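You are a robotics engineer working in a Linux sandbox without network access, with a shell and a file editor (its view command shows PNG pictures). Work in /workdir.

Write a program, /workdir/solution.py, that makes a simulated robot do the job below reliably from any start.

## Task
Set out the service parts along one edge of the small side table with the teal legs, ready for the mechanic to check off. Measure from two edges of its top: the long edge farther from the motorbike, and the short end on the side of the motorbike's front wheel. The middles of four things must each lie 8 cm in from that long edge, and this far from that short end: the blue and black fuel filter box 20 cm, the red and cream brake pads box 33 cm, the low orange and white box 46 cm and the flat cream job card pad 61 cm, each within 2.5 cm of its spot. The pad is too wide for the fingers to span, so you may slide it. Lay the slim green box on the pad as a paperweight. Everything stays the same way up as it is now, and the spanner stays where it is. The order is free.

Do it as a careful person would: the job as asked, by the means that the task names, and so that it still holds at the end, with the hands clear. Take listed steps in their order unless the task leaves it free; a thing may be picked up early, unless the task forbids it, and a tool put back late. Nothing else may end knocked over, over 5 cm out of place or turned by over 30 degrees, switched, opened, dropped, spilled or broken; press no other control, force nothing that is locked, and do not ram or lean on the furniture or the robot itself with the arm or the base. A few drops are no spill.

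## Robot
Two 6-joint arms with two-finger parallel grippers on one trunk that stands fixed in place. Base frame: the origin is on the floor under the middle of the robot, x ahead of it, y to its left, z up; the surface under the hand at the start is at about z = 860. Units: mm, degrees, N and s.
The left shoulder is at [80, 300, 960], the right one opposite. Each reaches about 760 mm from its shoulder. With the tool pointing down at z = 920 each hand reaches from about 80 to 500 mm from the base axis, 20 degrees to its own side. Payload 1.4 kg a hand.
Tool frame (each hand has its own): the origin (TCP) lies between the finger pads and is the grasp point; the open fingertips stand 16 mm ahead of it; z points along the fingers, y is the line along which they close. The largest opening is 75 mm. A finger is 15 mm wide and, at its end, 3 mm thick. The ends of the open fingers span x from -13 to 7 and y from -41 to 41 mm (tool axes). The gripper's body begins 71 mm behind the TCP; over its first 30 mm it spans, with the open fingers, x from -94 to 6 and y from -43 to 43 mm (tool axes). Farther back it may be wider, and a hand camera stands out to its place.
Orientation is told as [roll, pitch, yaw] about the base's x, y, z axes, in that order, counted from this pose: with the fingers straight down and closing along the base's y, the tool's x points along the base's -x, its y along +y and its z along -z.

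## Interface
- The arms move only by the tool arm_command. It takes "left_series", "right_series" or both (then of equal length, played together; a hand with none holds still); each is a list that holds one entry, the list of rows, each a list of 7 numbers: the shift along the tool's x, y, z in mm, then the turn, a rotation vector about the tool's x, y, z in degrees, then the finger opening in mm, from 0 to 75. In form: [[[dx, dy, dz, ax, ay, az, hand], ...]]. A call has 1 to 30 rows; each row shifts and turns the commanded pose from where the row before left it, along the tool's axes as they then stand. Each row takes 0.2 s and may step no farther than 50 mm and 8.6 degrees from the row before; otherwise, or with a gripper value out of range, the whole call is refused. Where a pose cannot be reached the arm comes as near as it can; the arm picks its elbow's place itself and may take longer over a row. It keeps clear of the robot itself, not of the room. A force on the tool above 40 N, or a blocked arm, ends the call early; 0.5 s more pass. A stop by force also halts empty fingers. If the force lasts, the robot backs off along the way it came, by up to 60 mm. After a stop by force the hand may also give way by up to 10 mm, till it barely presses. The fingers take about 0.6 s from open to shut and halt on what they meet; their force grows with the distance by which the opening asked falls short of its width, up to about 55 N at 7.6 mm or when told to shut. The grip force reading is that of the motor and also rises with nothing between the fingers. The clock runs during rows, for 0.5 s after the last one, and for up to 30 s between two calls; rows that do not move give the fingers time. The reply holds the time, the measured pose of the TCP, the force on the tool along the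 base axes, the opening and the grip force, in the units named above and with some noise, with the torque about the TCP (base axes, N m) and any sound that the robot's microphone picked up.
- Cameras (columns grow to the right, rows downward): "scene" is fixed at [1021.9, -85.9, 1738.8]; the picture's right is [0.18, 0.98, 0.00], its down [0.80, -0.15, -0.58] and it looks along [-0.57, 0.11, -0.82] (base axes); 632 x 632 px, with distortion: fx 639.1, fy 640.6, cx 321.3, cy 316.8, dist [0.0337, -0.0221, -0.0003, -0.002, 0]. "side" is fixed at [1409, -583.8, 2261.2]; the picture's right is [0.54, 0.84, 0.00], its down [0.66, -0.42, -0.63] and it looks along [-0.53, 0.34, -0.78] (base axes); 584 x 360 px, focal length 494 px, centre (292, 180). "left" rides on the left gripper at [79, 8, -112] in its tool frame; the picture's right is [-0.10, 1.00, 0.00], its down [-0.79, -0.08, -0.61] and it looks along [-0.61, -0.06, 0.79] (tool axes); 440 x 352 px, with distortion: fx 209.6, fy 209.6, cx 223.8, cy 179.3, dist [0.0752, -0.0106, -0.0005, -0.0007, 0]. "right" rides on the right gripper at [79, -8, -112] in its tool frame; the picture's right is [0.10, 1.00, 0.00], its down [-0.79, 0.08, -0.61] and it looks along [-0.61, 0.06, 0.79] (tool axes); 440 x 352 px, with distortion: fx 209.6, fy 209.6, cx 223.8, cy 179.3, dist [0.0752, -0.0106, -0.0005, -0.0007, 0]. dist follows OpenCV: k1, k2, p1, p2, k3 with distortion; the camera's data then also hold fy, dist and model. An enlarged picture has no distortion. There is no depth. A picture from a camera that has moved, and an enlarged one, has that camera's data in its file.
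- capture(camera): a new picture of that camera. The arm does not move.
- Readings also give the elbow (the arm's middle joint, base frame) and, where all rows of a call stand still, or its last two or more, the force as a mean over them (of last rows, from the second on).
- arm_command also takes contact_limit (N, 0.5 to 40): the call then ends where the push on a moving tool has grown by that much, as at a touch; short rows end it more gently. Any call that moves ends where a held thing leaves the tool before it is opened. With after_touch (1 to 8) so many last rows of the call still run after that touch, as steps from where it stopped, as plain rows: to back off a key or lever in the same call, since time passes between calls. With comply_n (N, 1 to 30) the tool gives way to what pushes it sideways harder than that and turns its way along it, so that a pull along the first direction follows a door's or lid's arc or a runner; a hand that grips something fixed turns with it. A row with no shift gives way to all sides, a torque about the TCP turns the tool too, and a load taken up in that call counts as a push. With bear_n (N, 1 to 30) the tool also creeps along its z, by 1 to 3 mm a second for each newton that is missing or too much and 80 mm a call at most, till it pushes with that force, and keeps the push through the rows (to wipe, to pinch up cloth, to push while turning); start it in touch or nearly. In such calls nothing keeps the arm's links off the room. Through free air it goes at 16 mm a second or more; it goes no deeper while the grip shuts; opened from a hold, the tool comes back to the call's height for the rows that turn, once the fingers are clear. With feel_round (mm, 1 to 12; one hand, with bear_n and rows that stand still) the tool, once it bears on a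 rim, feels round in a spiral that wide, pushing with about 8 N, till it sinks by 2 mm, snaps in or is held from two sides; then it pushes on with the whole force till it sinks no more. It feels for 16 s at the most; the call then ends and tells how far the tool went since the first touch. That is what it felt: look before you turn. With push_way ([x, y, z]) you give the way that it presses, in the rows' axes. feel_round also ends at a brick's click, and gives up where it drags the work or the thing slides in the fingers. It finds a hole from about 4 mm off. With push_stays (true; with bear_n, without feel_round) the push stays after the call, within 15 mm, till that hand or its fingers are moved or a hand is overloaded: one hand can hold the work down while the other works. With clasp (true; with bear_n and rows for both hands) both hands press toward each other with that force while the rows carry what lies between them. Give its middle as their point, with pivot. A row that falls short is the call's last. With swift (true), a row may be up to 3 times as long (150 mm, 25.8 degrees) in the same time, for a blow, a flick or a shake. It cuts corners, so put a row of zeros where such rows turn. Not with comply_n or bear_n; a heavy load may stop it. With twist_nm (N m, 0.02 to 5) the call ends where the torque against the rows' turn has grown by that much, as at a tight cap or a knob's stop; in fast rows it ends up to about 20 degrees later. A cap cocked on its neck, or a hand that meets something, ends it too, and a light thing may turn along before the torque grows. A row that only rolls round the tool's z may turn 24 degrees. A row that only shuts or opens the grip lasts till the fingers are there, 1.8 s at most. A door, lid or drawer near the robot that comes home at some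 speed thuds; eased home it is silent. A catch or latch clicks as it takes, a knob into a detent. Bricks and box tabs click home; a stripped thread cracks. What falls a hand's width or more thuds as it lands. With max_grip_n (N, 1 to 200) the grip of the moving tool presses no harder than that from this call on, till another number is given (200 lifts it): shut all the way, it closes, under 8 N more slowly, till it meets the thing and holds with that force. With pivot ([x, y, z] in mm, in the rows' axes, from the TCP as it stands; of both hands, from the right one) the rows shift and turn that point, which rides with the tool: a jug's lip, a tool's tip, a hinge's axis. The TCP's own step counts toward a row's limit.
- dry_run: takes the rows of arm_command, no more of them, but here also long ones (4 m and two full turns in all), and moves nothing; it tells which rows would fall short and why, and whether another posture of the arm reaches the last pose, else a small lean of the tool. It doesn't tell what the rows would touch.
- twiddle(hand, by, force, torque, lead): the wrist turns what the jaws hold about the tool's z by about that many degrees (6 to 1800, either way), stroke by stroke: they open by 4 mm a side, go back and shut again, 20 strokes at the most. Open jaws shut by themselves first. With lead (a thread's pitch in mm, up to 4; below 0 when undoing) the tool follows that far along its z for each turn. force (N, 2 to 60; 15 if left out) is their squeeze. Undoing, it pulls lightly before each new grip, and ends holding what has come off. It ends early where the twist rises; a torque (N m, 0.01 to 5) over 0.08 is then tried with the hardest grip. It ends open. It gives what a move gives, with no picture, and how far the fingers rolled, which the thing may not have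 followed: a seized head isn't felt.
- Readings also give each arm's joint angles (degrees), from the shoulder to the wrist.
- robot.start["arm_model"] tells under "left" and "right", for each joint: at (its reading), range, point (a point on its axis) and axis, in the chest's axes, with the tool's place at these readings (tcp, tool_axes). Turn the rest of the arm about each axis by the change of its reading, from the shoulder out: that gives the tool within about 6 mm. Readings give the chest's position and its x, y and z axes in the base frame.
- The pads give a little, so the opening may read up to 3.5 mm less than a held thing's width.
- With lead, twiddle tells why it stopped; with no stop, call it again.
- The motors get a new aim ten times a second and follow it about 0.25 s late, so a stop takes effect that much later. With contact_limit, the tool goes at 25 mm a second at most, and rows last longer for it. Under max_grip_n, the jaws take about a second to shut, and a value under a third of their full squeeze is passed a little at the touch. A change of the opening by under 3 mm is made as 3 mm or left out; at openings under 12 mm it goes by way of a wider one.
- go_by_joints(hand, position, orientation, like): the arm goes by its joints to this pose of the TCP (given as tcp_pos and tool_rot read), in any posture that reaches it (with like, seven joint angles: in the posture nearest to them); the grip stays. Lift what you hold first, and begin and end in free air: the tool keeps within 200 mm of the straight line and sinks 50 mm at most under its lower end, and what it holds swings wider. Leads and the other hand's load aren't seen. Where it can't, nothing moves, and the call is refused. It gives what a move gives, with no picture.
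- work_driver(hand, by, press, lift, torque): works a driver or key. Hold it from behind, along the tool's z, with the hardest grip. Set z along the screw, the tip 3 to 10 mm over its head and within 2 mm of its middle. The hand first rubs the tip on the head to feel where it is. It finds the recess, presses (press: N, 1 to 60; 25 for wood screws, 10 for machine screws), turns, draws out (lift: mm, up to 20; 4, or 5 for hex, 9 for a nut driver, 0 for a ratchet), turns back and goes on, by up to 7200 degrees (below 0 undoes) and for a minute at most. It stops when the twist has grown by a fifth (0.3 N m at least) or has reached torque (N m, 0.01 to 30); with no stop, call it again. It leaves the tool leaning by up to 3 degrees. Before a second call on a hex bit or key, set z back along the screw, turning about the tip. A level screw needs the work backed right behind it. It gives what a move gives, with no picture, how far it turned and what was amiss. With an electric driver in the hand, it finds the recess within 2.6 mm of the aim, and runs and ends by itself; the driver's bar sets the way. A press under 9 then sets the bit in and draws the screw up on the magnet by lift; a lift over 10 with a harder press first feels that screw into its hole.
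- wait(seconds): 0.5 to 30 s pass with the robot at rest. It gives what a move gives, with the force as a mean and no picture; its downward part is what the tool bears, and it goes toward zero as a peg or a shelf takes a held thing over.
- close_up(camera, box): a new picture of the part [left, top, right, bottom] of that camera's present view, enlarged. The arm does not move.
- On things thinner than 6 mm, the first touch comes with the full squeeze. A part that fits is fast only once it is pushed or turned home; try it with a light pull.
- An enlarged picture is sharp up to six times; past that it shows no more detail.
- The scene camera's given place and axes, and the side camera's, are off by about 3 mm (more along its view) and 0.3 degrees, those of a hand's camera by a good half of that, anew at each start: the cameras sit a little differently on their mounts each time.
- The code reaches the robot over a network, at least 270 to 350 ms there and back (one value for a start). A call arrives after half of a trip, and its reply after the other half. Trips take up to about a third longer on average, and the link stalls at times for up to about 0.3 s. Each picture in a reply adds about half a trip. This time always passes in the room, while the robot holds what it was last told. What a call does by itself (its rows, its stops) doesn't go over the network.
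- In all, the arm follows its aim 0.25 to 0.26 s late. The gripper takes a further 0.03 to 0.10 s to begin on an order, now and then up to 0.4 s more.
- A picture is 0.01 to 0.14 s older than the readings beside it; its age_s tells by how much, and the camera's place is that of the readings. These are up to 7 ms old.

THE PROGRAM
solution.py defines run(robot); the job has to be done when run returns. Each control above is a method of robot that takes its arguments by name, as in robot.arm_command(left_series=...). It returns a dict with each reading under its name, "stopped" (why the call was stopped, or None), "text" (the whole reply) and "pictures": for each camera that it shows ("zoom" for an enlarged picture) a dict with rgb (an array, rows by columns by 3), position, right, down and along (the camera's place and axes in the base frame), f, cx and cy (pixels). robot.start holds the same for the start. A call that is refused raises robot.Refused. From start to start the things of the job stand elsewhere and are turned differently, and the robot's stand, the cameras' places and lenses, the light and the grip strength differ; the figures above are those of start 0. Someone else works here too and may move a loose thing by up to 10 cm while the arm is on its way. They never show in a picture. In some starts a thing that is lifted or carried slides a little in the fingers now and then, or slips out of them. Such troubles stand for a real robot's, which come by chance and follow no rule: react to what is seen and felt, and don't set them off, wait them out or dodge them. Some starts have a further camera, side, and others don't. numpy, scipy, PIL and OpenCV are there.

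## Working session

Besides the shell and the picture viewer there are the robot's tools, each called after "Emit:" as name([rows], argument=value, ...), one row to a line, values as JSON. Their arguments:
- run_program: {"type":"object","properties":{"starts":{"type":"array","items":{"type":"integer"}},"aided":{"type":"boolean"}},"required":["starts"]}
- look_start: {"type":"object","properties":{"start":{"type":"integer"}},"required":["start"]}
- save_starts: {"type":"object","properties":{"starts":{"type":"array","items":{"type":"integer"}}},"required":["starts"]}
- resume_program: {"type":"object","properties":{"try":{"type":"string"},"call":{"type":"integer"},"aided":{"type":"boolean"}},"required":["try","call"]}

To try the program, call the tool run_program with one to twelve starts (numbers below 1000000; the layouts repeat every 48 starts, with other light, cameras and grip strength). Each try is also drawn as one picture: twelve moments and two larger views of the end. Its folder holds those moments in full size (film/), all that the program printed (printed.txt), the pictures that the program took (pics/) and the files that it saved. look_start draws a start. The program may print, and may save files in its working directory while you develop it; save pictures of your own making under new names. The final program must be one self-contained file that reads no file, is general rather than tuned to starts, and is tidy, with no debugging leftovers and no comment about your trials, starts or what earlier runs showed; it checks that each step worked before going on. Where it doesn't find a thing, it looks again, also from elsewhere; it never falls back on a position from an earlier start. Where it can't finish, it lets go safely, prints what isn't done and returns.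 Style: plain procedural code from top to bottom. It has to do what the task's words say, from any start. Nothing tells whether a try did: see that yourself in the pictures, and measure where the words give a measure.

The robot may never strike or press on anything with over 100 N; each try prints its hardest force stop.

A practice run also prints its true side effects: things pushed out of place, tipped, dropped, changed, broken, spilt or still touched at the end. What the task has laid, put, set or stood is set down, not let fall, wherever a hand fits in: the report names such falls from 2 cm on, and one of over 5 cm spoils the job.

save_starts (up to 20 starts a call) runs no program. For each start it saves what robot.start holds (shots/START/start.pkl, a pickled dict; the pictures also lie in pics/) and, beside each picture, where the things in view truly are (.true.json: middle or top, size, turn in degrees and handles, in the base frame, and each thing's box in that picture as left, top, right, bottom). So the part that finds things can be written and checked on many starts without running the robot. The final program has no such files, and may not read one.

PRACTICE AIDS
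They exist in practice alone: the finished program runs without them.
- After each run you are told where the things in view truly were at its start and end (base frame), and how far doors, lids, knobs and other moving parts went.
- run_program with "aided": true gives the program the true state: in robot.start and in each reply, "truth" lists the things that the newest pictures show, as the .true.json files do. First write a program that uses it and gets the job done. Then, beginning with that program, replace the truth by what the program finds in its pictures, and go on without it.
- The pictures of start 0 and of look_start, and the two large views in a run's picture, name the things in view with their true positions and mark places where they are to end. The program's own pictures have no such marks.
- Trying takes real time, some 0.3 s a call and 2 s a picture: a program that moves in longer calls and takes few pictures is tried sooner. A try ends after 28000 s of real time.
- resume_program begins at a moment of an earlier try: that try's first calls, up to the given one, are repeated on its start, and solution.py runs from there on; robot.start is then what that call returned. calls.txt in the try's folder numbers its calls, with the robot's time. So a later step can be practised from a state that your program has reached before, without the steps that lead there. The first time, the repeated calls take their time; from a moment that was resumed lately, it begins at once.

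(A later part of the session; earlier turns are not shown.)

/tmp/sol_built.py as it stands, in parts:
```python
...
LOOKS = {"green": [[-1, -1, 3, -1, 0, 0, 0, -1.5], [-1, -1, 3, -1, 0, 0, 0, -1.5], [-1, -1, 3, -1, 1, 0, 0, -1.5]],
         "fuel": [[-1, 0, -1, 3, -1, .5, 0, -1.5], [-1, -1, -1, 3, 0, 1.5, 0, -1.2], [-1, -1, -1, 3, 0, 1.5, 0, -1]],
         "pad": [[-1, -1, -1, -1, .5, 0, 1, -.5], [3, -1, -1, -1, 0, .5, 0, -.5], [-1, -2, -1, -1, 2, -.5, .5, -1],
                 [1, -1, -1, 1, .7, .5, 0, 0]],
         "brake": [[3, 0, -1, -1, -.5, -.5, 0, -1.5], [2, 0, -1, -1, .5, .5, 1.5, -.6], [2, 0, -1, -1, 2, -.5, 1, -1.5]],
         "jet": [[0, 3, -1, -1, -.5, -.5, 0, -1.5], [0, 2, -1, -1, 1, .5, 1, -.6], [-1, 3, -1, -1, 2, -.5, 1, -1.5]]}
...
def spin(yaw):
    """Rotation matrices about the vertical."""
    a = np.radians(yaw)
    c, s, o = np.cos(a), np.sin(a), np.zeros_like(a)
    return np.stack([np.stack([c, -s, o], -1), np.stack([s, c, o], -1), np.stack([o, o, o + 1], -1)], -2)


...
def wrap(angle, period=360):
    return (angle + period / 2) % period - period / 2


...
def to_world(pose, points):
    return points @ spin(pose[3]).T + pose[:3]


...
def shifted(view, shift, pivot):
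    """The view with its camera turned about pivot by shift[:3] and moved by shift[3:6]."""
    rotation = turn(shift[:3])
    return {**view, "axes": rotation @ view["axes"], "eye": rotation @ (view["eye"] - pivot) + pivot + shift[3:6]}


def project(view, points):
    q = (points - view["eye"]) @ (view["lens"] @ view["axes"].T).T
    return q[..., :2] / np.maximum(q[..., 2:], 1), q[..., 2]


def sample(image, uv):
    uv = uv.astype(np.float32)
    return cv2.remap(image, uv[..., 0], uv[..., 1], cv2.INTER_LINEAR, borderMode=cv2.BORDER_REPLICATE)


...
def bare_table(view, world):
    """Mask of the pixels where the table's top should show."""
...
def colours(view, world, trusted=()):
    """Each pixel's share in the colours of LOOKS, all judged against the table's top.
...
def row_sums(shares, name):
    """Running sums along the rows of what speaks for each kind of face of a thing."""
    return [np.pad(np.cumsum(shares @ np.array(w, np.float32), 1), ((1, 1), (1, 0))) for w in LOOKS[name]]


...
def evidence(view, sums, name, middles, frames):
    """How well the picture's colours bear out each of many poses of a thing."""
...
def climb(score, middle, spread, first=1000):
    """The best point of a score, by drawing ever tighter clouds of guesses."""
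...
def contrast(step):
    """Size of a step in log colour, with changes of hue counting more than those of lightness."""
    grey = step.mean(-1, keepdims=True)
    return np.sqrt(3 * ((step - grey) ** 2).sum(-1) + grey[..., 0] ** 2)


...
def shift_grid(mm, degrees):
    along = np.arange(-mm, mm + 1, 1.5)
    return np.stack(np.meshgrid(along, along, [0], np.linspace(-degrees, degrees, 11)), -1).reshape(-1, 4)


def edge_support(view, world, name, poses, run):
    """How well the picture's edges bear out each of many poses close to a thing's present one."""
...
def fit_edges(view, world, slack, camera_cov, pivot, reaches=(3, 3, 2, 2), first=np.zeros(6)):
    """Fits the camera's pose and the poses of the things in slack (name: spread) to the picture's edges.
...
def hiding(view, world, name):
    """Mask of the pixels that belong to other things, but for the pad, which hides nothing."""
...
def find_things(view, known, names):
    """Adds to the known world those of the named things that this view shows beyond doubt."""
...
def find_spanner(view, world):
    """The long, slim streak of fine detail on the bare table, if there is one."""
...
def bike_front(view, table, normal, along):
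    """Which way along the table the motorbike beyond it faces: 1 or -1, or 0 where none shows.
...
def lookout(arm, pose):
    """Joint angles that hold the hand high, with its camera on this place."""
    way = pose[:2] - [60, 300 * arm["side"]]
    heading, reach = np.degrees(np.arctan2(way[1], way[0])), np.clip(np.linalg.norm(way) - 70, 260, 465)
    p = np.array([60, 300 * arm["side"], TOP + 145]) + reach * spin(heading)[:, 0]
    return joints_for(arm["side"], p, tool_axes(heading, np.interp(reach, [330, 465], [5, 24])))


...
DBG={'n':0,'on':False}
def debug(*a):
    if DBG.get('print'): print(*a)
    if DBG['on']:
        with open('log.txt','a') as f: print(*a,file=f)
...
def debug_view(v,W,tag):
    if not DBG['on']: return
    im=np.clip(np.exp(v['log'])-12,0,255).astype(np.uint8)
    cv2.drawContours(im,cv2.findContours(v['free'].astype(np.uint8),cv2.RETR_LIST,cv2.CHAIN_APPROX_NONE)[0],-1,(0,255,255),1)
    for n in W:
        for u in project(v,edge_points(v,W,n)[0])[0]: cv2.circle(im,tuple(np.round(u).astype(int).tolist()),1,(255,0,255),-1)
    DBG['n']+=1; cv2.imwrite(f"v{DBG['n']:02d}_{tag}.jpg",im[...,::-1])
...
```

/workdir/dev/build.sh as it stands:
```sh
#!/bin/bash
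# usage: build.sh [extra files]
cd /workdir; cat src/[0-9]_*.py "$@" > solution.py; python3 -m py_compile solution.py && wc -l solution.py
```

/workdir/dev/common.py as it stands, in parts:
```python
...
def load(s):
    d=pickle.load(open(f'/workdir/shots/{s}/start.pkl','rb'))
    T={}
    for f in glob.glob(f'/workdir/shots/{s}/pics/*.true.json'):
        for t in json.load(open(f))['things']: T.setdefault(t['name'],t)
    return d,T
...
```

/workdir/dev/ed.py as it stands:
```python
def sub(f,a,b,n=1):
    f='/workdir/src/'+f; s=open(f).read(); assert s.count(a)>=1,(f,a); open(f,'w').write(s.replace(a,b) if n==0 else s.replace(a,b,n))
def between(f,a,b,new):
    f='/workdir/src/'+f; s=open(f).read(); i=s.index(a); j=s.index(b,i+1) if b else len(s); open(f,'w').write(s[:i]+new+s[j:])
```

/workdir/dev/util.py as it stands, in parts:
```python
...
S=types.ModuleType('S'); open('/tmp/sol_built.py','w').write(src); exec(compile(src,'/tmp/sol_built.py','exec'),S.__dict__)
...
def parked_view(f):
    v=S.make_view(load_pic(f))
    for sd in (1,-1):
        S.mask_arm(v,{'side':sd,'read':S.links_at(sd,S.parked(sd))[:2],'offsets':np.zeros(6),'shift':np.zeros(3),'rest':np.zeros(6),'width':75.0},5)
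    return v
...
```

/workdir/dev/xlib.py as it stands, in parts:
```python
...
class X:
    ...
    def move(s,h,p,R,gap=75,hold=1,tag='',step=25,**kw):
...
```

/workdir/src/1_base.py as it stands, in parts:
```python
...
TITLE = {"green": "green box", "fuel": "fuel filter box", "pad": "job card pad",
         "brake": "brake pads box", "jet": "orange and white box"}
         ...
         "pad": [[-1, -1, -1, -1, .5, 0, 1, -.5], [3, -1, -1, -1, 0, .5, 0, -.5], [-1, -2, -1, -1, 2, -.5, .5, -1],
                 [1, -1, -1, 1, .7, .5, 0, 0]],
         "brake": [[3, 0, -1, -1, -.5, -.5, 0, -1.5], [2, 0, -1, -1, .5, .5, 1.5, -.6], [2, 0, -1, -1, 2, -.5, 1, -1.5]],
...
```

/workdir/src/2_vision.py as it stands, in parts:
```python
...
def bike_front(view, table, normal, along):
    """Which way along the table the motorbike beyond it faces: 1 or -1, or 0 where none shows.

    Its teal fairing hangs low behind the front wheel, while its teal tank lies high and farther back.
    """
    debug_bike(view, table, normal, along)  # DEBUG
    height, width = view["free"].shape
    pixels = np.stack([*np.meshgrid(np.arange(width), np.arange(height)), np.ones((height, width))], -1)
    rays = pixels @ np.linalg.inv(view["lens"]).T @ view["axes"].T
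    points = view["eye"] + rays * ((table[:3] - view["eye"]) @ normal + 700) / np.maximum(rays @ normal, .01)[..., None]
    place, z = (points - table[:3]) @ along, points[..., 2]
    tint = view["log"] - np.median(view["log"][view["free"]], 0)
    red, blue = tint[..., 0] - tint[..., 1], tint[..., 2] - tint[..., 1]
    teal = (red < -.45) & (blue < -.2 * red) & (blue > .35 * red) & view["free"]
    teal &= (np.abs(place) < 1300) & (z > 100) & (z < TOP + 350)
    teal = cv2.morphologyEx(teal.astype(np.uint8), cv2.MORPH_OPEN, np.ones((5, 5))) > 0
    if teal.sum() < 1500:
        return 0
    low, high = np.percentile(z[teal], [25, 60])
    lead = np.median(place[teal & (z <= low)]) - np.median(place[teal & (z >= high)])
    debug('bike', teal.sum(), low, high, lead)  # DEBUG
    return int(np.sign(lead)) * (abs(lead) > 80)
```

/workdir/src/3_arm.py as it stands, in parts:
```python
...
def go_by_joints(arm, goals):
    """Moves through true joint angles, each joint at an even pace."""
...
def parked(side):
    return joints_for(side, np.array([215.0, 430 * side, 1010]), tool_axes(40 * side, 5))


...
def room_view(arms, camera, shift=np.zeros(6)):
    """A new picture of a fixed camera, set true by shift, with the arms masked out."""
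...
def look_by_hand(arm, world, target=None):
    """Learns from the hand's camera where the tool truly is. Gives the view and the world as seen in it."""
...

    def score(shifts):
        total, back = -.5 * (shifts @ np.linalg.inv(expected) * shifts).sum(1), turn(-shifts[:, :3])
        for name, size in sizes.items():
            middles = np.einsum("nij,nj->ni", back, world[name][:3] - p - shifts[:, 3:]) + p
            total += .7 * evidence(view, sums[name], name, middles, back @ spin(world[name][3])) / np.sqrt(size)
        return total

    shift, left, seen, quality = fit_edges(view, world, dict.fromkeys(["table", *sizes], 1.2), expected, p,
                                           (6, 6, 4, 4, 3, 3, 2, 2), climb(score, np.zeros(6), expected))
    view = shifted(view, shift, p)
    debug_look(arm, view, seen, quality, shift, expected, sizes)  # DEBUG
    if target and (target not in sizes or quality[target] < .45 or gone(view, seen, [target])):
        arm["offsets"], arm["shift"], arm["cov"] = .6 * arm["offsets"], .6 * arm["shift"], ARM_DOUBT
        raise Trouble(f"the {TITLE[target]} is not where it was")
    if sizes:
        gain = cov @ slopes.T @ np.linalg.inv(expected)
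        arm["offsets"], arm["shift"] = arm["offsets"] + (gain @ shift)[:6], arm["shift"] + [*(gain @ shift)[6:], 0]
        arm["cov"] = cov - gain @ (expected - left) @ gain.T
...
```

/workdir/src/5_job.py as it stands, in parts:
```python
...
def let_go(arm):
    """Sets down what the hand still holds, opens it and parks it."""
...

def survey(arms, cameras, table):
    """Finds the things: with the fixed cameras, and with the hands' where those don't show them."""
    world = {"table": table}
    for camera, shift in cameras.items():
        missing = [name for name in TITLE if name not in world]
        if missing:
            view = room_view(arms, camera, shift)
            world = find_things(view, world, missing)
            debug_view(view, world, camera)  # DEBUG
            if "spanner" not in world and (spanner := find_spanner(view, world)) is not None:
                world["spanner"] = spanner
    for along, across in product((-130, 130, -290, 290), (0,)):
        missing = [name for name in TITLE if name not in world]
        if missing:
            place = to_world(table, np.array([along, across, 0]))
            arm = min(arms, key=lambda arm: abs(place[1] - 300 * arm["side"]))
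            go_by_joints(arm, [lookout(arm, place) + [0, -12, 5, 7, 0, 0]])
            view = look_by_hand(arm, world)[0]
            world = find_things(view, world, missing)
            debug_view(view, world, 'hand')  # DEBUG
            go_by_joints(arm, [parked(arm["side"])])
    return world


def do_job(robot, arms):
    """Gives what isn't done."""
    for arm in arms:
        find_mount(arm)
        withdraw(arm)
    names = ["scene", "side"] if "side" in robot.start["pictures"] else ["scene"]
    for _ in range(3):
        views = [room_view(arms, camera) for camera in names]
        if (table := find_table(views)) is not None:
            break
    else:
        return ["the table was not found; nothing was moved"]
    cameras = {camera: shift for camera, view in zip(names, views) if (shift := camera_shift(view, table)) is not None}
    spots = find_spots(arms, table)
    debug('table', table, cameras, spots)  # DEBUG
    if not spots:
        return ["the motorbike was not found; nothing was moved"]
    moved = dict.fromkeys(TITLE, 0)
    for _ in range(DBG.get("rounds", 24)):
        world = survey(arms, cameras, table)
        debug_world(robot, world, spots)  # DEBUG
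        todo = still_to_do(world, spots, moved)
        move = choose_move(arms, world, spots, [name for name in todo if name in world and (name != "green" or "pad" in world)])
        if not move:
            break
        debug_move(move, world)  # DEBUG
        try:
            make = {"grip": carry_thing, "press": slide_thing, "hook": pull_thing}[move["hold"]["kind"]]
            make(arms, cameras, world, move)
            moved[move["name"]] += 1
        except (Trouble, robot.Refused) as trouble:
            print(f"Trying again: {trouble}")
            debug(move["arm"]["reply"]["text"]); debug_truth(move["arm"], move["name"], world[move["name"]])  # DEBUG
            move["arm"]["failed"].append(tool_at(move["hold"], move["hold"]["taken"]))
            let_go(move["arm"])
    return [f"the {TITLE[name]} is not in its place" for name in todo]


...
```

```bash
cd /workdir/dev && cat > v4.py <<'E'
from util import *
D=pickle.load(open('/tmp/surv0.pkl','rb'))+pickle.load(open('/tmp/surv1.pkl','rb'))
rows=[]
for r,f,shift,W in D:
    v=parked_view(f); v=S.shifted(v,shift,v['eye'])
    p=W['pad'].copy()
    def flipped(p): return np.append(S.to_world(p,np.array([0,16.,0])),p[3]+180)
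    if abs(S.wrap(p[3]-90))>90: p=flipped(p)
    sh=S.colours(v,{'table':W['table']}); free=~S.hiding(v,W,'pad')
    res=[]
    for q in (p,flipped(p)):
        W2={**W,'pad':q}
        e=S.edge_support(v,W2,'pad',q+S.shift_grid(3,1),4).max()
        sums=S.row_sums(sh*free[...,None],'pad'); c=S.evidence(v,sums,'pad',q[None,:3],S.spin(q[None,3]))[0]
        ql=S.fit_edges(v,W2,{'pad':5.},np.eye(6)*1e-6,v['eye'])[3]['pad']
        g=np.stack(np.meshgrid(np.linspace(-58,58,30),np.linspace(-43,-32,6),[4.5]),-1).reshape(1,-1,3)
        uv=S.project(v,S.to_world(q,g))[0]
        med=np.median(v['log'][S.bare_table(v,W)],0)
        d=S.contrast(S.sample(v['log'],uv)-med).mean()
        m=np.stack([S.sample(np.ascontiguousarray(sh[...,k]),uv).mean() for k in range(8)])
        res.append((e,c,ql,d,m))
    a,b=res
    rows.append((a[0]-b[0],8*(a[1]-b[1])/max(a[1],b[1]),a[2]-b[2],a[3],b[3],r,(a[4]*100).round(),(b[4]*100).round()))
for x in sorted(rows,key=lambda x:x[0]+x[1])[:24]: print(*[round(float(y),2) for y in x[:5]],*x[5:])
print(min(x[3]-x[4] for x in rows), min(x[2] for x in rows))
E
python3 v4.py
```

```text
-0.47 0.24 0.03 0.16 0.07 017_start32 [11.  0.  0.  0. 13.  0.  8. 68.] [  0.   0.   0.   0.   0.   0.   0. 100.]
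0.29 0.22 0.11 0.36 0.12 017_start32 [ 6.  0. 33.  0.  3.  2.  8. 47.] [ 0.  0.  0.  0.  0.  0.  1. 99.]
0.47 0.21 0.19 0.46 0.11 015_start12 [ 4.  0. 48.  0.  3.  2.  5. 37.] [ 0.  0.  0.  0.  0.  0.  2. 98.]
0.98 0.24 0.1 0.15 0.07 015_start12 [ 8.  0.  0.  0. 11.  0.  7. 73.] [ 0.  0.  0.  0.  0.  0.  3. 97.]
1.51 0.22 0.22 0.14 0.09 017_start30 [ 9.  0.  0.  0.  9.  0. 15. 67.] [ 0.  0.  0.  0.  0.  0. 14. 86.]
1.51 0.27 0.3 0.36 0.1 017_start30 [ 5.  0. 39.  0.  3.  1.  9. 44.] [ 0.  0.  0.  0.  0.  0.  8. 92.]
1.3 1.06 0.07 0.17 0.04 017_start34 [18.  0.  0.  0. 11.  0.  6. 65.] [  0.   0.   0.   0.   0.   0.   1. 107.]
1.88 0.52 0.12 0.18 0.04 015_start33 [10.  0.  0.  0. 17.  0.  5. 67.] [ 0.  0.  0.  0.  0.  0.  7. 93.]
1.45 1.01 0.23 0.38 0.18 010_start3 [12.  1. 30.  0.  2.  0.  4. 50.] [ 0.  0. 21.  0.  0.  0.  0. 79.]
1.59 1.06 0.19 0.43 0.23 010_start5 [13.  1. 33.  0.  1.  1.  4. 44.] [ 0.  0. 29.  0.  0.  0.  0. 71.]
1.54 1.22 0.19 0.32 0.29 017_start27 [17.  0. 21.  0.  1.  0.  8. 52.] [ 0.  0. 39.  0.  0.  0.  0. 60.]
2.11 0.67 0.35 0.18 0.07 016_start20 [13.  0.  0.  0.  9.  0.  3. 73.] [  0.   0.   0.   0.   0.   0.   0. 100.]
2.13 0.71 0.35 0.17 0.05 010_start3 [15.  0.  0.  0. 13.  0.  4. 68.] [ 0.  0.  0.  0.  0.  0.  1. 99.]
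1.57 1.33 0.05 0.17 0.12 017_start35 [20.  0.  0.  0.  6.  0.  6. 67.] [  0.   0.   0.   0.   0.   0.   2. 104.]
2.21 0.75 0.28 0.15 0.05 017_start27 [14.  0.  0.  0.  5.  0.  5. 76.] [  0.   0.   0.   0.   0.   0.   0. 102.]
2.16 0.98 0.24 0.18 0.04 017_start37 [15.  0.  0.  0. 12.  0.  2. 69.] [  0.   0.   0.   0.   0.   0.   0. 100.]
1.86 1.33 0.24 0.37 0.18 010_start4 [13.  0. 24.  0.  4.  0.  4. 53.] [ 0.  0. 25.  0.  0.  0.  1. 74.]
1.87 1.32 0.35 0.2 0.09 016_start20 [16.  0.  0.  0.  6.  0.  5. 73.] [ 0.  0.  0.  0.  0.  0.  1. 99.]
1.51 1.73 0.15 0.18 0.08 015_start15 [21.  0.  0.  0.  4.  0.  6. 68.] [  0.   0.   0.   0.   0.   0.   1. 101.]
1.95 1.31 0.24 0.38 0.21 017_start34 [14.  2. 24.  0.  2.  0.  4. 52.] [ 0.  0. 29.  0.  0.  0.  0. 71.]
2.13 1.18 0.21 0.37 0.18 017_start37 [12.  0. 25.  0.  6.  0.  2. 54.] [ 0.  0. 24.  0.  0.  0.  0. 76.]
2.48 0.85 0.26 0.17 0.02 010_start5 [15.  0.  0.  0. 13.  0.  3. 68.] [  0.   0.   0.   0.   0.   0.   0. 100.]
2.38 0.99 0.24 0.17 0.06 017_start29 [13.  0.  0.  0.  8.  0.  4. 75.] [  0.   0.   0.   0.   0.   0.   0. 100.]
2.31 1.17 0.23 0.17 0.03 010_start4 [18.  0.  0.  0. 11.  0.  6. 64.] [ 0.  0.  0.  0.  0.  0.  2. 98.]
-0.78493774 0.0262278396112533
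```

```bash
cd /workdir/dev && cat > v5.py <<'E'
from util import *
D=pickle.load(open('/tmp/surv0.pkl','rb'))+pickle.load(open('/tmp/surv1.pkl','rb'))
rows=[]
H=[[1,-1,-1,1,.7,.5,0,0],[6,-1,-1,1,1.2,.5,0,0],[10,-1,-1,1,1.2,.5,0,0],[10,-1,-1,3,1.5,1,0,-.5]]
for r,f,shift,W in D:
    v=parked_view(f); v=S.shifted(v,shift,v['eye'])
    p=W['pad'].copy()
    def flipped(p): return np.append(S.to_world(p,np.array([0,16.,0])),p[3]+180)
    if abs(S.wrap(p[3]-90))>90: p=flipped(p)
    sh=S.colours(v,{'table':W['table']}); free=~S.hiding(v,W,'pad')
    res=[]
    for q in (p,flipped(p)):
        W2={**W,'pad':q}
        e=S.edge_support(v,W2,'pad',q+S.shift_grid(3,1),4).max()
        cs=[]
        for h in H:
            S.LOOKS['pad'][3]=h
            sums=S.row_sums(sh*free[...,None],'pad'); cs.append(S.evidence(v,sums,'pad',q[None,:3],S.spin(q[None,3]))[0])
        g=np.stack(np.meshgrid(np.linspace(-58,58,40),np.linspace(-42,-33,4),[4.5]),-1).reshape(4,40,3)
        uv=S.project(v,S.to_world(q,g))[0]
        ok=S.sample(free.astype(np.float32),uv)>.99
        im=S.sample(v['log'],uv)
        t=np.median(S.contrast(im[:,2:]-im[:,:-2])[ok[:,2:]&ok[:,:-2]])
        res.append((e,np.array(cs),t))
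    a,b=res
    rows.append([*(a[0]-b[0]+8*(a[1]-b[1])/np.maximum(a[1],b[1])),a[2],b[2],a[2]/b[2]])
rows=np.array(rows); np.set_printoptions(precision=3)
print(np.sort(rows,0)[:8]); print(np.sort(rows,0)[-4:])
E
python3 v5.py
```

```text
[[-0.235  0.309  0.662  0.832  0.031  0.007  0.375]
 [ 0.518  0.957  1.27   1.648  0.031  0.008  1.141]
 [ 0.677  1.071  1.354  1.742  0.031  0.009  1.154]
 [ 1.222  1.75   2.093  2.229  0.031  0.009  1.294]
 [ 1.73   2.139  2.422  2.535  0.031  0.009  1.536]
 [ 1.772  2.199  2.503  2.845  0.032  0.009  1.685]
 [ 2.355  2.938  3.295  3.415  0.033  0.009  1.889]
 [ 2.399  3.017  3.449  3.614  0.033  0.009  2.015]]
[[5.125 5.761 6.246 6.37  0.061 0.029 4.944]
 [5.134 5.839 6.362 6.521 0.062 0.029 5.036]
 [5.382 5.994 6.392 6.642 0.064 0.036 5.639]
 [5.713 6.546 7.04  7.3   0.07  0.133 5.77 ]]
```

```bash
cd /workdir && python3 - <<'E'
import re,glob,cv2,numpy as np
ims=[]
for r in ['017_start28','017_start35','017_start37','017_start27']:
    L=open(f'runs/{r}/log.txt').read().split('\n')
    for i,l in enumerate(L):
        if l.startswith('   look') and L[i+1].startswith('time'):
            n=int(l.split()[1]); print(r,l[:230].replace("'",''))
            f=glob.glob(f'runs/{r}/v{n:02d}_*')[0]; ims.append(cv2.resize(cv2.imread(f),None,fx=1.5,fy=1.5))
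while len(ims)%3: ims.append(ims[0]*0)
cv2.imwrite('viz/a.png',np.vstack([np.hstack(ims[i:i+3]) for i in range(0,len(ims),3)]))
E
grep -E "^world|^MOVE" runs/017_start27/log.txt | sed -E "s/array//g; s/'//g" | cut -c1-200
```

```text
017_start28    look 23 [-0.2 -0.2 -0.1  0.7 -1.8  4.2] chi 1.7 table 0.86 {fuel: (0.26, 1.31, 0.77), pad: (0.07, 0.13, 0.59), brake: (1.02, 0.98, 0.39), jet: (0.44, 0.83, 0.78)}
017_start35    look 5 [-0.2 -0.2 -0.3 -3.  -7.   0. ] chi 5.2 table 0.75 {pad: (0.92, 0.36, 0.16), jet: (0.56, 0.26, 0.38)}
017_start35    look 26 [ 0.5 -0.2 -0.  -1.7  1.2  6.5] chi 3.0 table 0.08 {fuel: (1.02, 2.25, 0.41)}
017_start37    look 19 [-0.5 -0.2 -1.   2.2  0.4 -2. ] chi 3.3 table 0.75 {green: (1.05, 0.95, 0.62), pad: (0.62, 0.9, 0.78), brake: (0.04, 0.97, 0.89), jet: (1.03, 1.08, 0.43)}
017_start27    look 9 [ 0.2  0.6  0.1 -3.9  7.4 -2.3] chi 7.2 table 0.68 {fuel: (0.07, 1.06, 0.59), pad: (0.83, -0.45, 0.1)}
017_start27    look 24 [ 1.2  1.1  1.1 -3.2 -2.1  1.3] chi 1.0 table 0.74 {fuel: (1.04, 1.08, 0.88), brake: (0.96, 0.95, 0.61), jet: (0.4, 0.64, 0.7)}
world {green: ([625., 247.,  74.]), fuel: ([ 520., -156.,   -1.]), pad: ([401., -57.,  90.]), brake: ([ 628., -299.,   90.]), jet: ([471.,  85., 101.]), spanner: ([707.,  -7.,  92.])} off {fuel: 107, 
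MOVE jet grip left lean 42.0 twist 0.0 p [0. 0. 8.] gap 75.0 cost 5.2 route [[471.0, 85.0, 895.0, 101.0], [554.0, 109.0, 895.0, 180.0]] t 32.1
world {green: ([625., 247.,  74.]), fuel: ([ 520., -156.,   -1.]), pad: ([401., -57.,  90.]), brake: ([ 631., -299.,   90.]), jet: ([553., 108.,  -1.]), spanner: ([707.,  -1.,  92.])} off {fuel: 107, 
MOVE pad press left lean 15.0 twist 0.0 p [-1.5 -1.5 21.6] gap 56 cost 2.0 route [[401.0, -57.0, 864.0, 90.0], [413.0, 259.0, 864.0, 90.0]] t 95.9
world {green: ([625., 247.,  74.]), fuel: ([ 520., -156.,   -1.]), pad: ([ 418., -153.,   91.]), brake: ([ 631., -299.,   90.]), jet: ([553., 108.,  -1.]), spanner: ([707.,  -1.,  92.])} off {fuel: 10
MOVE pad press left lean 30.0 twist 0.0 p [ 1.7  1.7 21.6] gap 56 cost 5.3 route [[418.0, -153.0, 864.0, 91.0], [404.0, -146.0, 864.0, 91.0], [389.0, -116.0, 864.0, 91.0], [413.0, 259.0, 864.0, 91.0]]
world {green: ([625., 247.,  74.]), fuel: ([ 522., -157.,   -0.]), pad: ([415., 259.,  91.]), brake: ([ 631., -299.,   90.]), jet: ([553., 108.,  -1.]), spanner: ([707.,  -3.,  92.])} off {fuel: 109, 
MOVE jet grip left lean 42.0 twist 0.0 p [0. 0. 8.] gap 75.0 cost 1.5 route [[553.0, 108.0, 895.0, -1.0], [413.0, 109.0, 895.0, 360.0]] t 203.4
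world {green: ([625., 247.,  74.]), fuel: ([ 522., -157.,   -0.]), pad: ([415., 259.,  91.]), brake: ([ 631., -299.,   90.]), jet: ([414., 111.,  -0.]), spanner: ([707.,  -5.,  92.])} off {fuel: 109, 
MOVE green grip left lean 42.0 twist -30.0 p [ 0.  0. 10.] gap 75.0 cost 7.6 route [[629.0, 245.0, 902.0, 44.0], [415.0, 259.0, 902.0, 360.0]] t 264.4
world {green: ([415., 262.,   1.]), fuel: ([ 522., -157.,   -0.]), pad: ([420., 259.,  91.]), brake: ([ 631., -299.,   90.]), jet: ([414., 111.,  -0.]), spanner: ([707.,  -5.,  92.])} off {fuel: 109, 
MOVE fuel grip right lean 15.0 twist 0.0 p [0. 0. 3.] gap 75.0 cost 0.9 route [[522.0, -157.0, 905.0, -0.0], [413.0, -151.0, 905.0, 360.0]] t 11.9
world {green: ([415., 262.,   0.]), fuel: ([ 522., -157.,   -0.]), pad: ([420., 259.,  91.]), brake: ([ 631., -299.,   90.]), jet: ([414., 111.,  -0.]), spanner: ([707.,  -3.,  92.])} off {fuel: 109, 
MOVE fuel grip right lean 30.0 twist 0.0 p [0. 0. 3.] gap 75.0 cost 1.0 route [[522.0, -157.0, 905.0, -0.0], [413.0, -151.0, 905.0, 360.0]] t 353.1
world {green: ([415., 262.,   0.]), fuel: ([ 413., -154.,   -1.]), pad: ([420., 259.,  91.]), brake: ([ 631., -299.,   90.]), jet: ([414., 111.,  -0.]), spanner: ([707.,  -3.,  92.])} off {fuel: 3, br
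MOVE brake grip right lean 70.0 twist -27.0 p [ 0.   0.  20.5] gap 75.0 cost 10.5 route [[638.0, -301.0, 922.0, 63.0], [644.0, -176.0, 922.0, 333.0], [539.0, -71.0, 922.0, 348.0], [413.0, -21.0, 922.0
world {green: ([415., 262.,   0.]), fuel: ([ 413., -154.,   -1.]), pad: ([420., 259.,  91.]), brake: ([409., -20.,   2.]), jet: ([414., 111.,  -0.]), spanner: ([707.,  -1.,  92.])} off {fuel: 3, brake
```

View /workdir/viz/a.png

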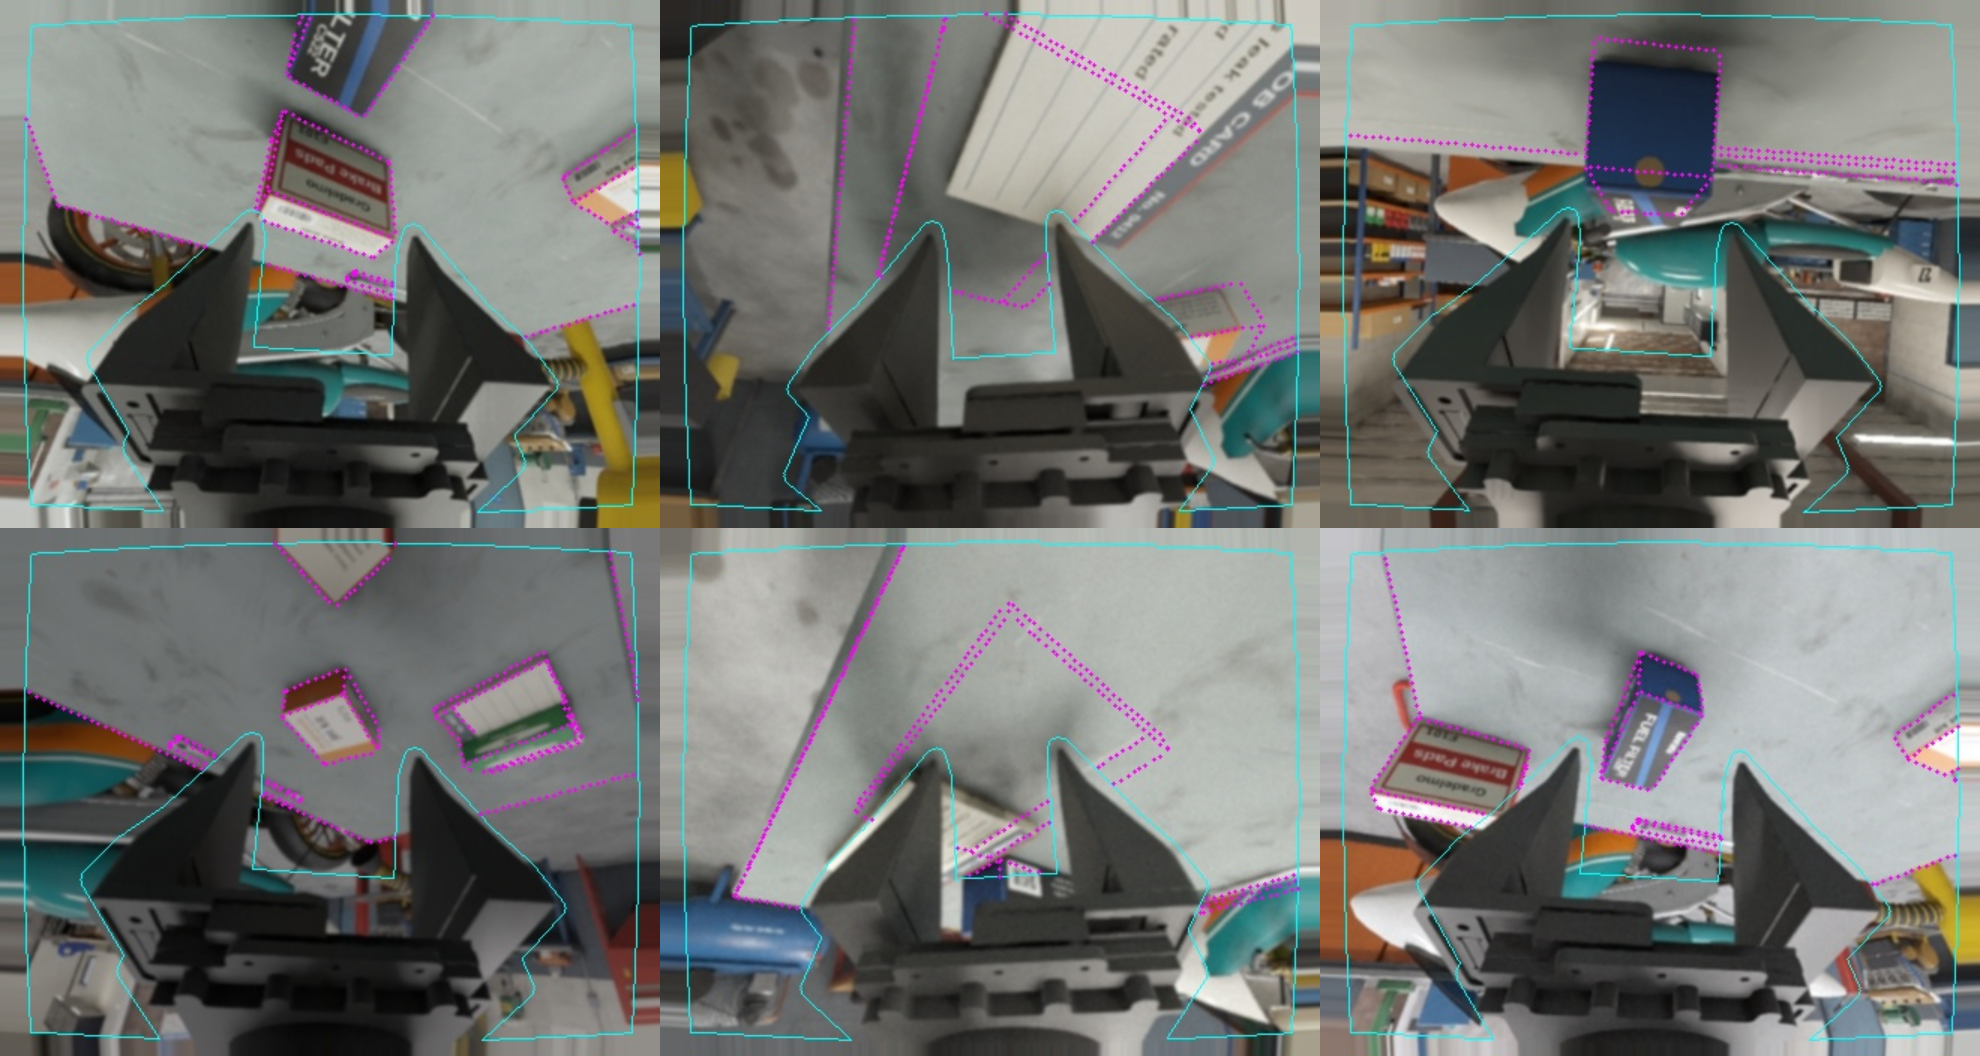

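```bash
cd /workdir && cat > /tmp/ed2.py <<'E'
import sys; sys.path.insert(0,'dev')
from ed import *
sub('1_base.py','[1, -1, -1, 1, .7, .5, 0, 0]]','[7, -1, -1, 2, 1.5, 1, 0, -.5]]')
between('3_arm.py','    shift, left, seen, quality = fit_edges','    view = shifted(view, shift, p)','''    slack = dict.fromkeys(["table", *sizes], 1.2)
    fits = [fit_edges(view, world, slack, expected, p, (6, 6, 4, 4, 3, 3, 2, 2), first)
            for first in (climb(score, np.zeros(6), expected), np.zeros(6))]
    debug('   fits', [round(sum(fit[3].values()) + fit[3].get(target, 0), 2) for fit in fits], fits[0][0] - fits[1][0])  # DEBUG
    shift, left, seen, quality = max(fits, key=lambda fit: sum(fit[3].values()) + fit[3].get(target, 0))
''')
between('5_job.py','def survey','def do_job','''def survey(arms, cameras, table, doubted):
    """Finds the things with the fixed cameras, and with the hands' where those don't show them.

    A hand also has a closer look at a thing that is still seen at a doubted pose (name: pose).
    """
    seen = {"table": table}
    for camera, shift in cameras.items():
        if missing := [name for name in TITLE if name not in seen]:
            view = room_view(arms, camera, shift)
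            seen = find_things(view, seen, missing)
            debug_view(view, seen, camera)  # DEBUG
            if "spanner" not in seen and (spanner := find_spanner(view, seen)) is not None:
                seen["spanner"] = spanner
    again = [name for name, pose in doubted.items() if name in seen and np.linalg.norm((seen[name] - pose)[:2]) < 5]
    world = {name: pose for name, pose in seen.items() if name not in again}
    places = [seen[name][:3] for name in again] + list(to_world(table, np.outer([-130, 130, -290, 290], [1, 0, 0])))
    for place in places:
        if missing := [name for name in TITLE if name not in world]:
            arm = min(arms, key=lambda arm: abs(place[1] - 300 * arm["side"]))
            go_by_joints(arm, [lookout(arm, place) + [0, -12, 5, 7, 0, 0]])
            view = look_by_hand(arm, {**seen, **world})[0]
            world = {**seen, **find_things(view, world, missing)}
            debug_view(view, world, 'hand')  # DEBUG
            go_by_joints(arm, [parked(arm["side"])])
    return world


''')
sub('5_job.py','''    moved = dict.fromkeys(TITLE, 0)
''','''    moved, doubted = dict.fromkeys(TITLE, 0), {}
''')
sub('5_job.py','world = survey(arms, cameras, table)\n','world, doubted = survey(arms, cameras, table, doubted), {}\n')
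sub('5_job.py','''            let_go(move["arm"])
''','''            doubted = {move["name"]: world[move["name"]]}
            let_go(move["arm"])
''')
E
python3 /tmp/ed2.py && dev/build.sh && cd dev && python3 - <<'E'
from util import *
S.DBG['print']=True
for r in sorted(glob.glob('/workdir/runs/*/bike2.pkl')):
    v,table,normal,along=pickle.load(open(r,'rb'))
    print(r[14:26],end=' '); S.bike_front(v,table,normal,along)
E
```

```text
1502 solution.py
009_start0/b bike 6025 870.3197817984321 979.8737289024148 -174.00892550140816
009_start14/ bike 6299 763.6664578054299 832.267819406217 -217.29967385618085
010_start1/b bike 6355 776.987025627226 859.9295386716364 -243.32650447105362
010_start2/b bike 6627 830.7553578780464 945.6173744915014 -189.80849023589857
010_start3/b bike 6420 809.6476256657891 890.3785708011477 -227.20253063338447
010_start4/b bike 6583 833.2485542849954 965.5697386177565 -178.49674114466447
010_start5/b bike 6577 808.8897654618484 918.5763926990282 -185.18496755440347
010_start6/b bike 6532 810.650695444531 904.5790919911674 -203.601526784851
010_start7/b bike 6574 808.6096001364199 904.7547107300442 -207.17008383749626
010_start8/b bike 6459 807.4407610549467 895.3969833853154 -213.62511243985873
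012_start4/b bike 6490 811.7867106250197 960.6649101485966 -172.45272807208104
013_start4/b bike 6517 817.603099264401 961.2395846985015 -178.35138813567585
015_start10/ bike 7153 842.5101333439857 917.3028546332906 -216.8761562371978
015_start11/ bike 6844 863.1098229058327 981.8181980378056 -188.11770744260508
015_start12/ bike 6718 810.0352428293709 900.0195674749015 -212.64067103057977
015_start13/ bike 6602 803.435850170386 876.805715147574 -224.25510748948318
015_start15/ bike 6182 769.0292367279998 857.8638703103952 -226.01795752346817
015_start33/ bike 5746 784.8339891598157 899.2463563001485 -118.39843153860951
015_start4/b bike 6527 828.7856711569349 963.4284861117063 -181.92515727905024
015_start9/b bike 7188 836.6389695142555 909.3208200062144 -203.57621544870167
016_start16/ bike 6395 879.2036271312927 989.8887115236739 -162.94894622439196
016_start18/ bike 6441 776.9564712082072 868.069058902406 -237.96902568369856
016_start19/ bike 7142 826.4254889825428 901.2608413197406 -243.89421900451123
016_start20/ bike 6952 827.9684959790035 924.6467858555675 -230.7836254596048
016_start21/ bike 6470 831.7296983241631 956.7905883069958 -110.12633032662083
016_start22/ bike 6969 831.4786727804774 927.1541316214771 -212.9130361881426
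016_start23/ bike 6670 806.193555323274 890.9130609596473 -184.73877534434075
016_start24/ bike 6397 805.1670789248703 919.6411062162534 -198.169141925517
017_start25/ bike 6655 838.4903099819219 950.7526897828975 -189.04364254828488
017_start26/ bike 6292 846.0058489181732 963.4596969677586 -185.39116023940034
017_start27/ bike 6199 805.6300202536157 910.4738987273913 -211.64478287736713
017_start28/ bike 6545 844.2979808305794 947.068681874217 -182.06301524044346
017_start29/ bike 6456 782.2580518495138 851.8737060864764 -241.68120723867733
017_start30/ bike 6737 822.9006593758297 934.7963804866165 -185.65744363001275
017_start31/ bike 6787 844.6281347244144 951.3775205160973 -169.56807046098646
017_start32/ bike 6389 794.3680638152282 863.67029576933 -231.05807552936477
017_start34/ bike 6596 821.8084899708927 947.1125879673991 -191.37981928337769
017_start35/ bike 6571 817.5747561981713 913.3397016876714 -199.6745268041525
017_start37/ bike 7205 841.6740602239582 930.3737228889555 -204.3618167700476
017_start38/ bike 6225 849.6716250874051 972.4941352000425 -172.90507785370514
```

```bash
cd /workdir/dev && cat > b2.py <<'E'
from util import *
def teal_of(view,table,normal,along):
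    height, width = view["free"].shape
    pixels = np.stack([*np.meshgrid(np.arange(width), np.arange(height)), np.ones((height, width))], -1)
    rays = pixels @ np.linalg.inv(view["lens"]).T @ view["axes"].T
    points = view["eye"] + rays * ((table[:3] - view["eye"]) @ normal + 700) / np.maximum(rays @ normal, .01)[..., None]
    place, z = (points - table[:3]) @ along, points[..., 2]
    tint = view["log"] - np.median(view["log"][view["free"]], 0)
    red, blue = tint[..., 0] - tint[..., 1], tint[..., 2] - tint[..., 1]
    teal = (red < -.45) & (blue < -.2 * red) & (blue > .35 * red) & view["free"]
    teal &= (np.abs(place) < 1300) & (z > 100) & (z < S.TOP + 350)
    teal = cv2.morphologyEx(teal.astype(np.uint8), cv2.MORPH_OPEN, np.ones((5, 5))) > 0
    return teal,place,z
R=[];ims=[]
for r in sorted(glob.glob('/workdir/runs/*/bike2.pkl')):
    a=pickle.load(open(r,'rb')); teal,place,z=teal_of(*a)
    row=[]
    for lo,hi in ((25,60),(15,50),(15,70),(10,50),(10,80),(20,80)):
        low,high=np.percentile(z[teal],[lo,hi]); row.append(np.median(place[teal&(z<=low)])-np.median(place[teal&(z>=high)]))
    R.append(row)
    if any(k in r for k in ('start21','start33','start19','start16')):
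        im=np.clip(np.exp(a[0]['log'])-12,0,255).astype(np.uint8); cv2.drawContours(im,cv2.findContours(teal.astype(np.uint8),cv2.RETR_LIST,cv2.CHAIN_APPROX_NONE)[0],-1,(255,0,255),1); ims.append(cv2.resize(im[::-1,::-1,::-1],None,fx=1.7,fy=1.7))
R=np.array(R); print(np.sort(R,0)[[0,20,-3,-2,-1]])
cv2.imwrite('../viz/a.png',np.vstack([np.hstack(ims[:2]),np.hstack(ims[2:4])]))
E
python3 b2.py
```

```text
[[-243.9 -232.6 -205.1 -234.  -202.1 -220.9]
 [-198.2 -205.7 -179.1 -200.4 -170.5 -175.5]
 [-162.9 -174.5 -136.3 -152.9 -108.6 -135.8]
 [-118.4 -126.9 -105.5 -118.6 -107.1 -112.6]
 [-110.1 -117.7 -102.4  -99.5  -78.4  -97. ]]
```

View /workdir/viz/a.png

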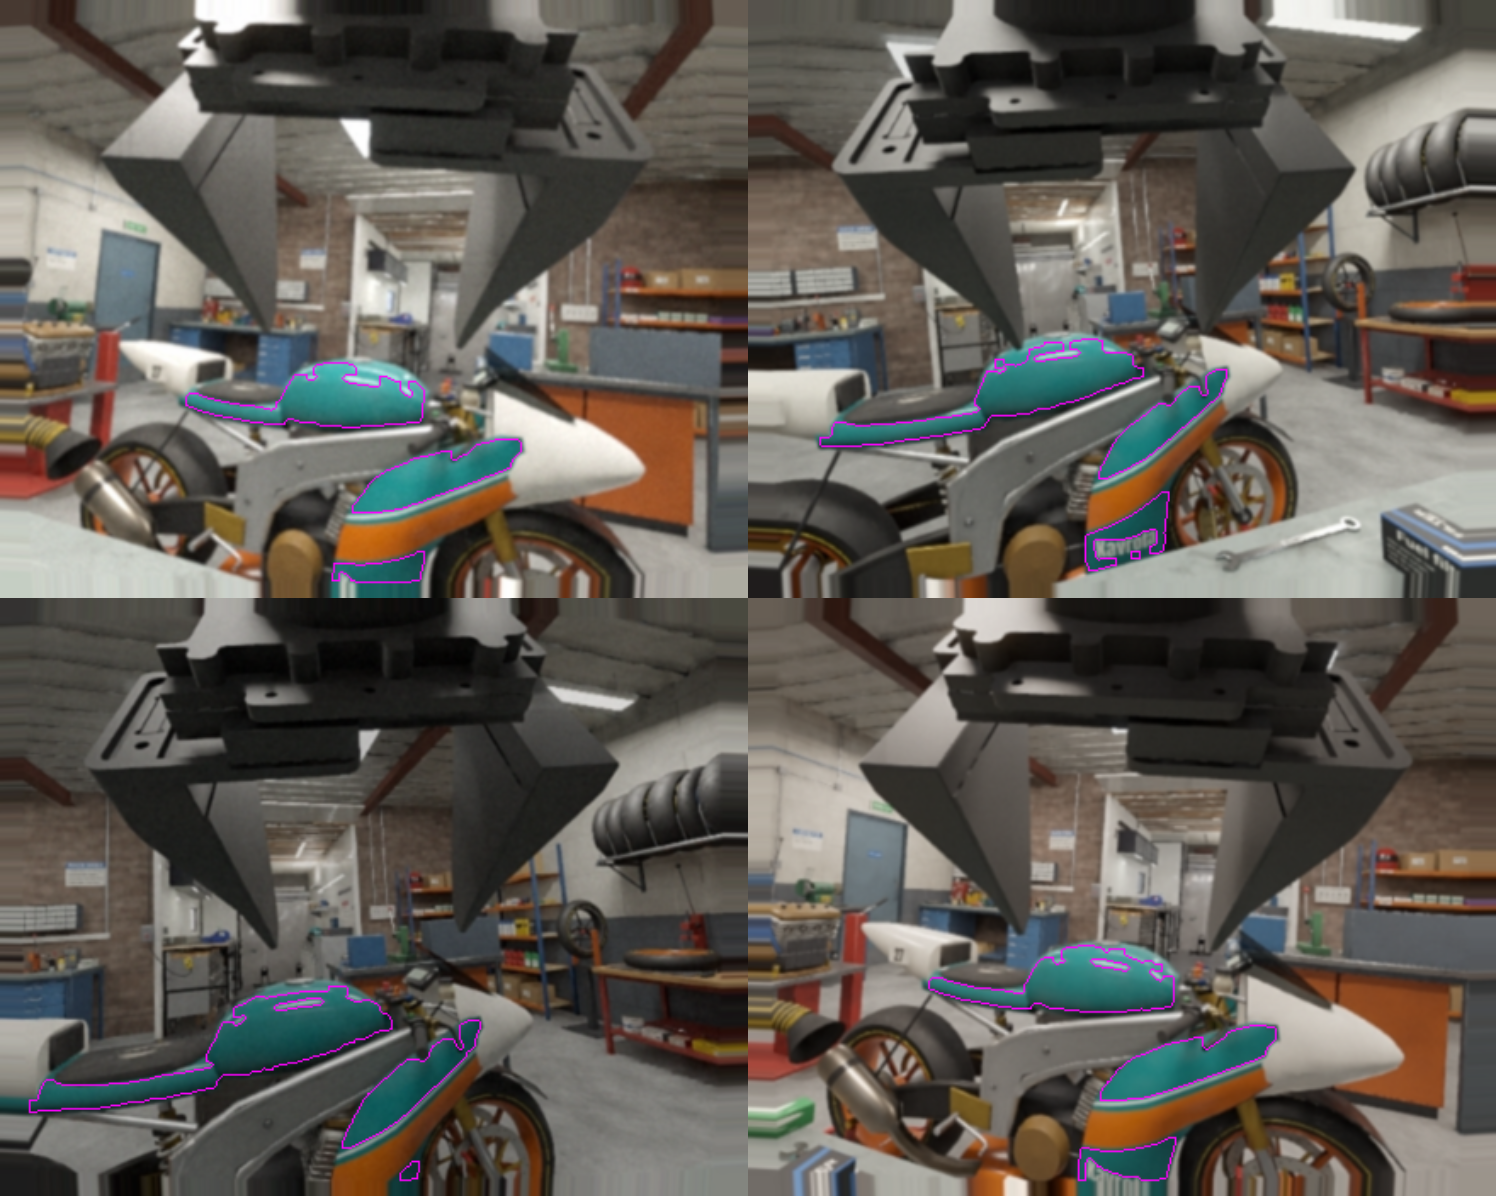

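```bash
cd /workdir && python3 - <<'E'
import sys; sys.path.insert(0,'dev')
from ed import *
sub('2_vision.py','np.percentile(z[teal], [25, 60])','np.percentile(z[teal], [15, 50])')
sub('2_vision.py','(abs(lead) > 80)','(abs(lead) > 50)')
E
dev/build.sh
```

```text
1502 solution.py
```

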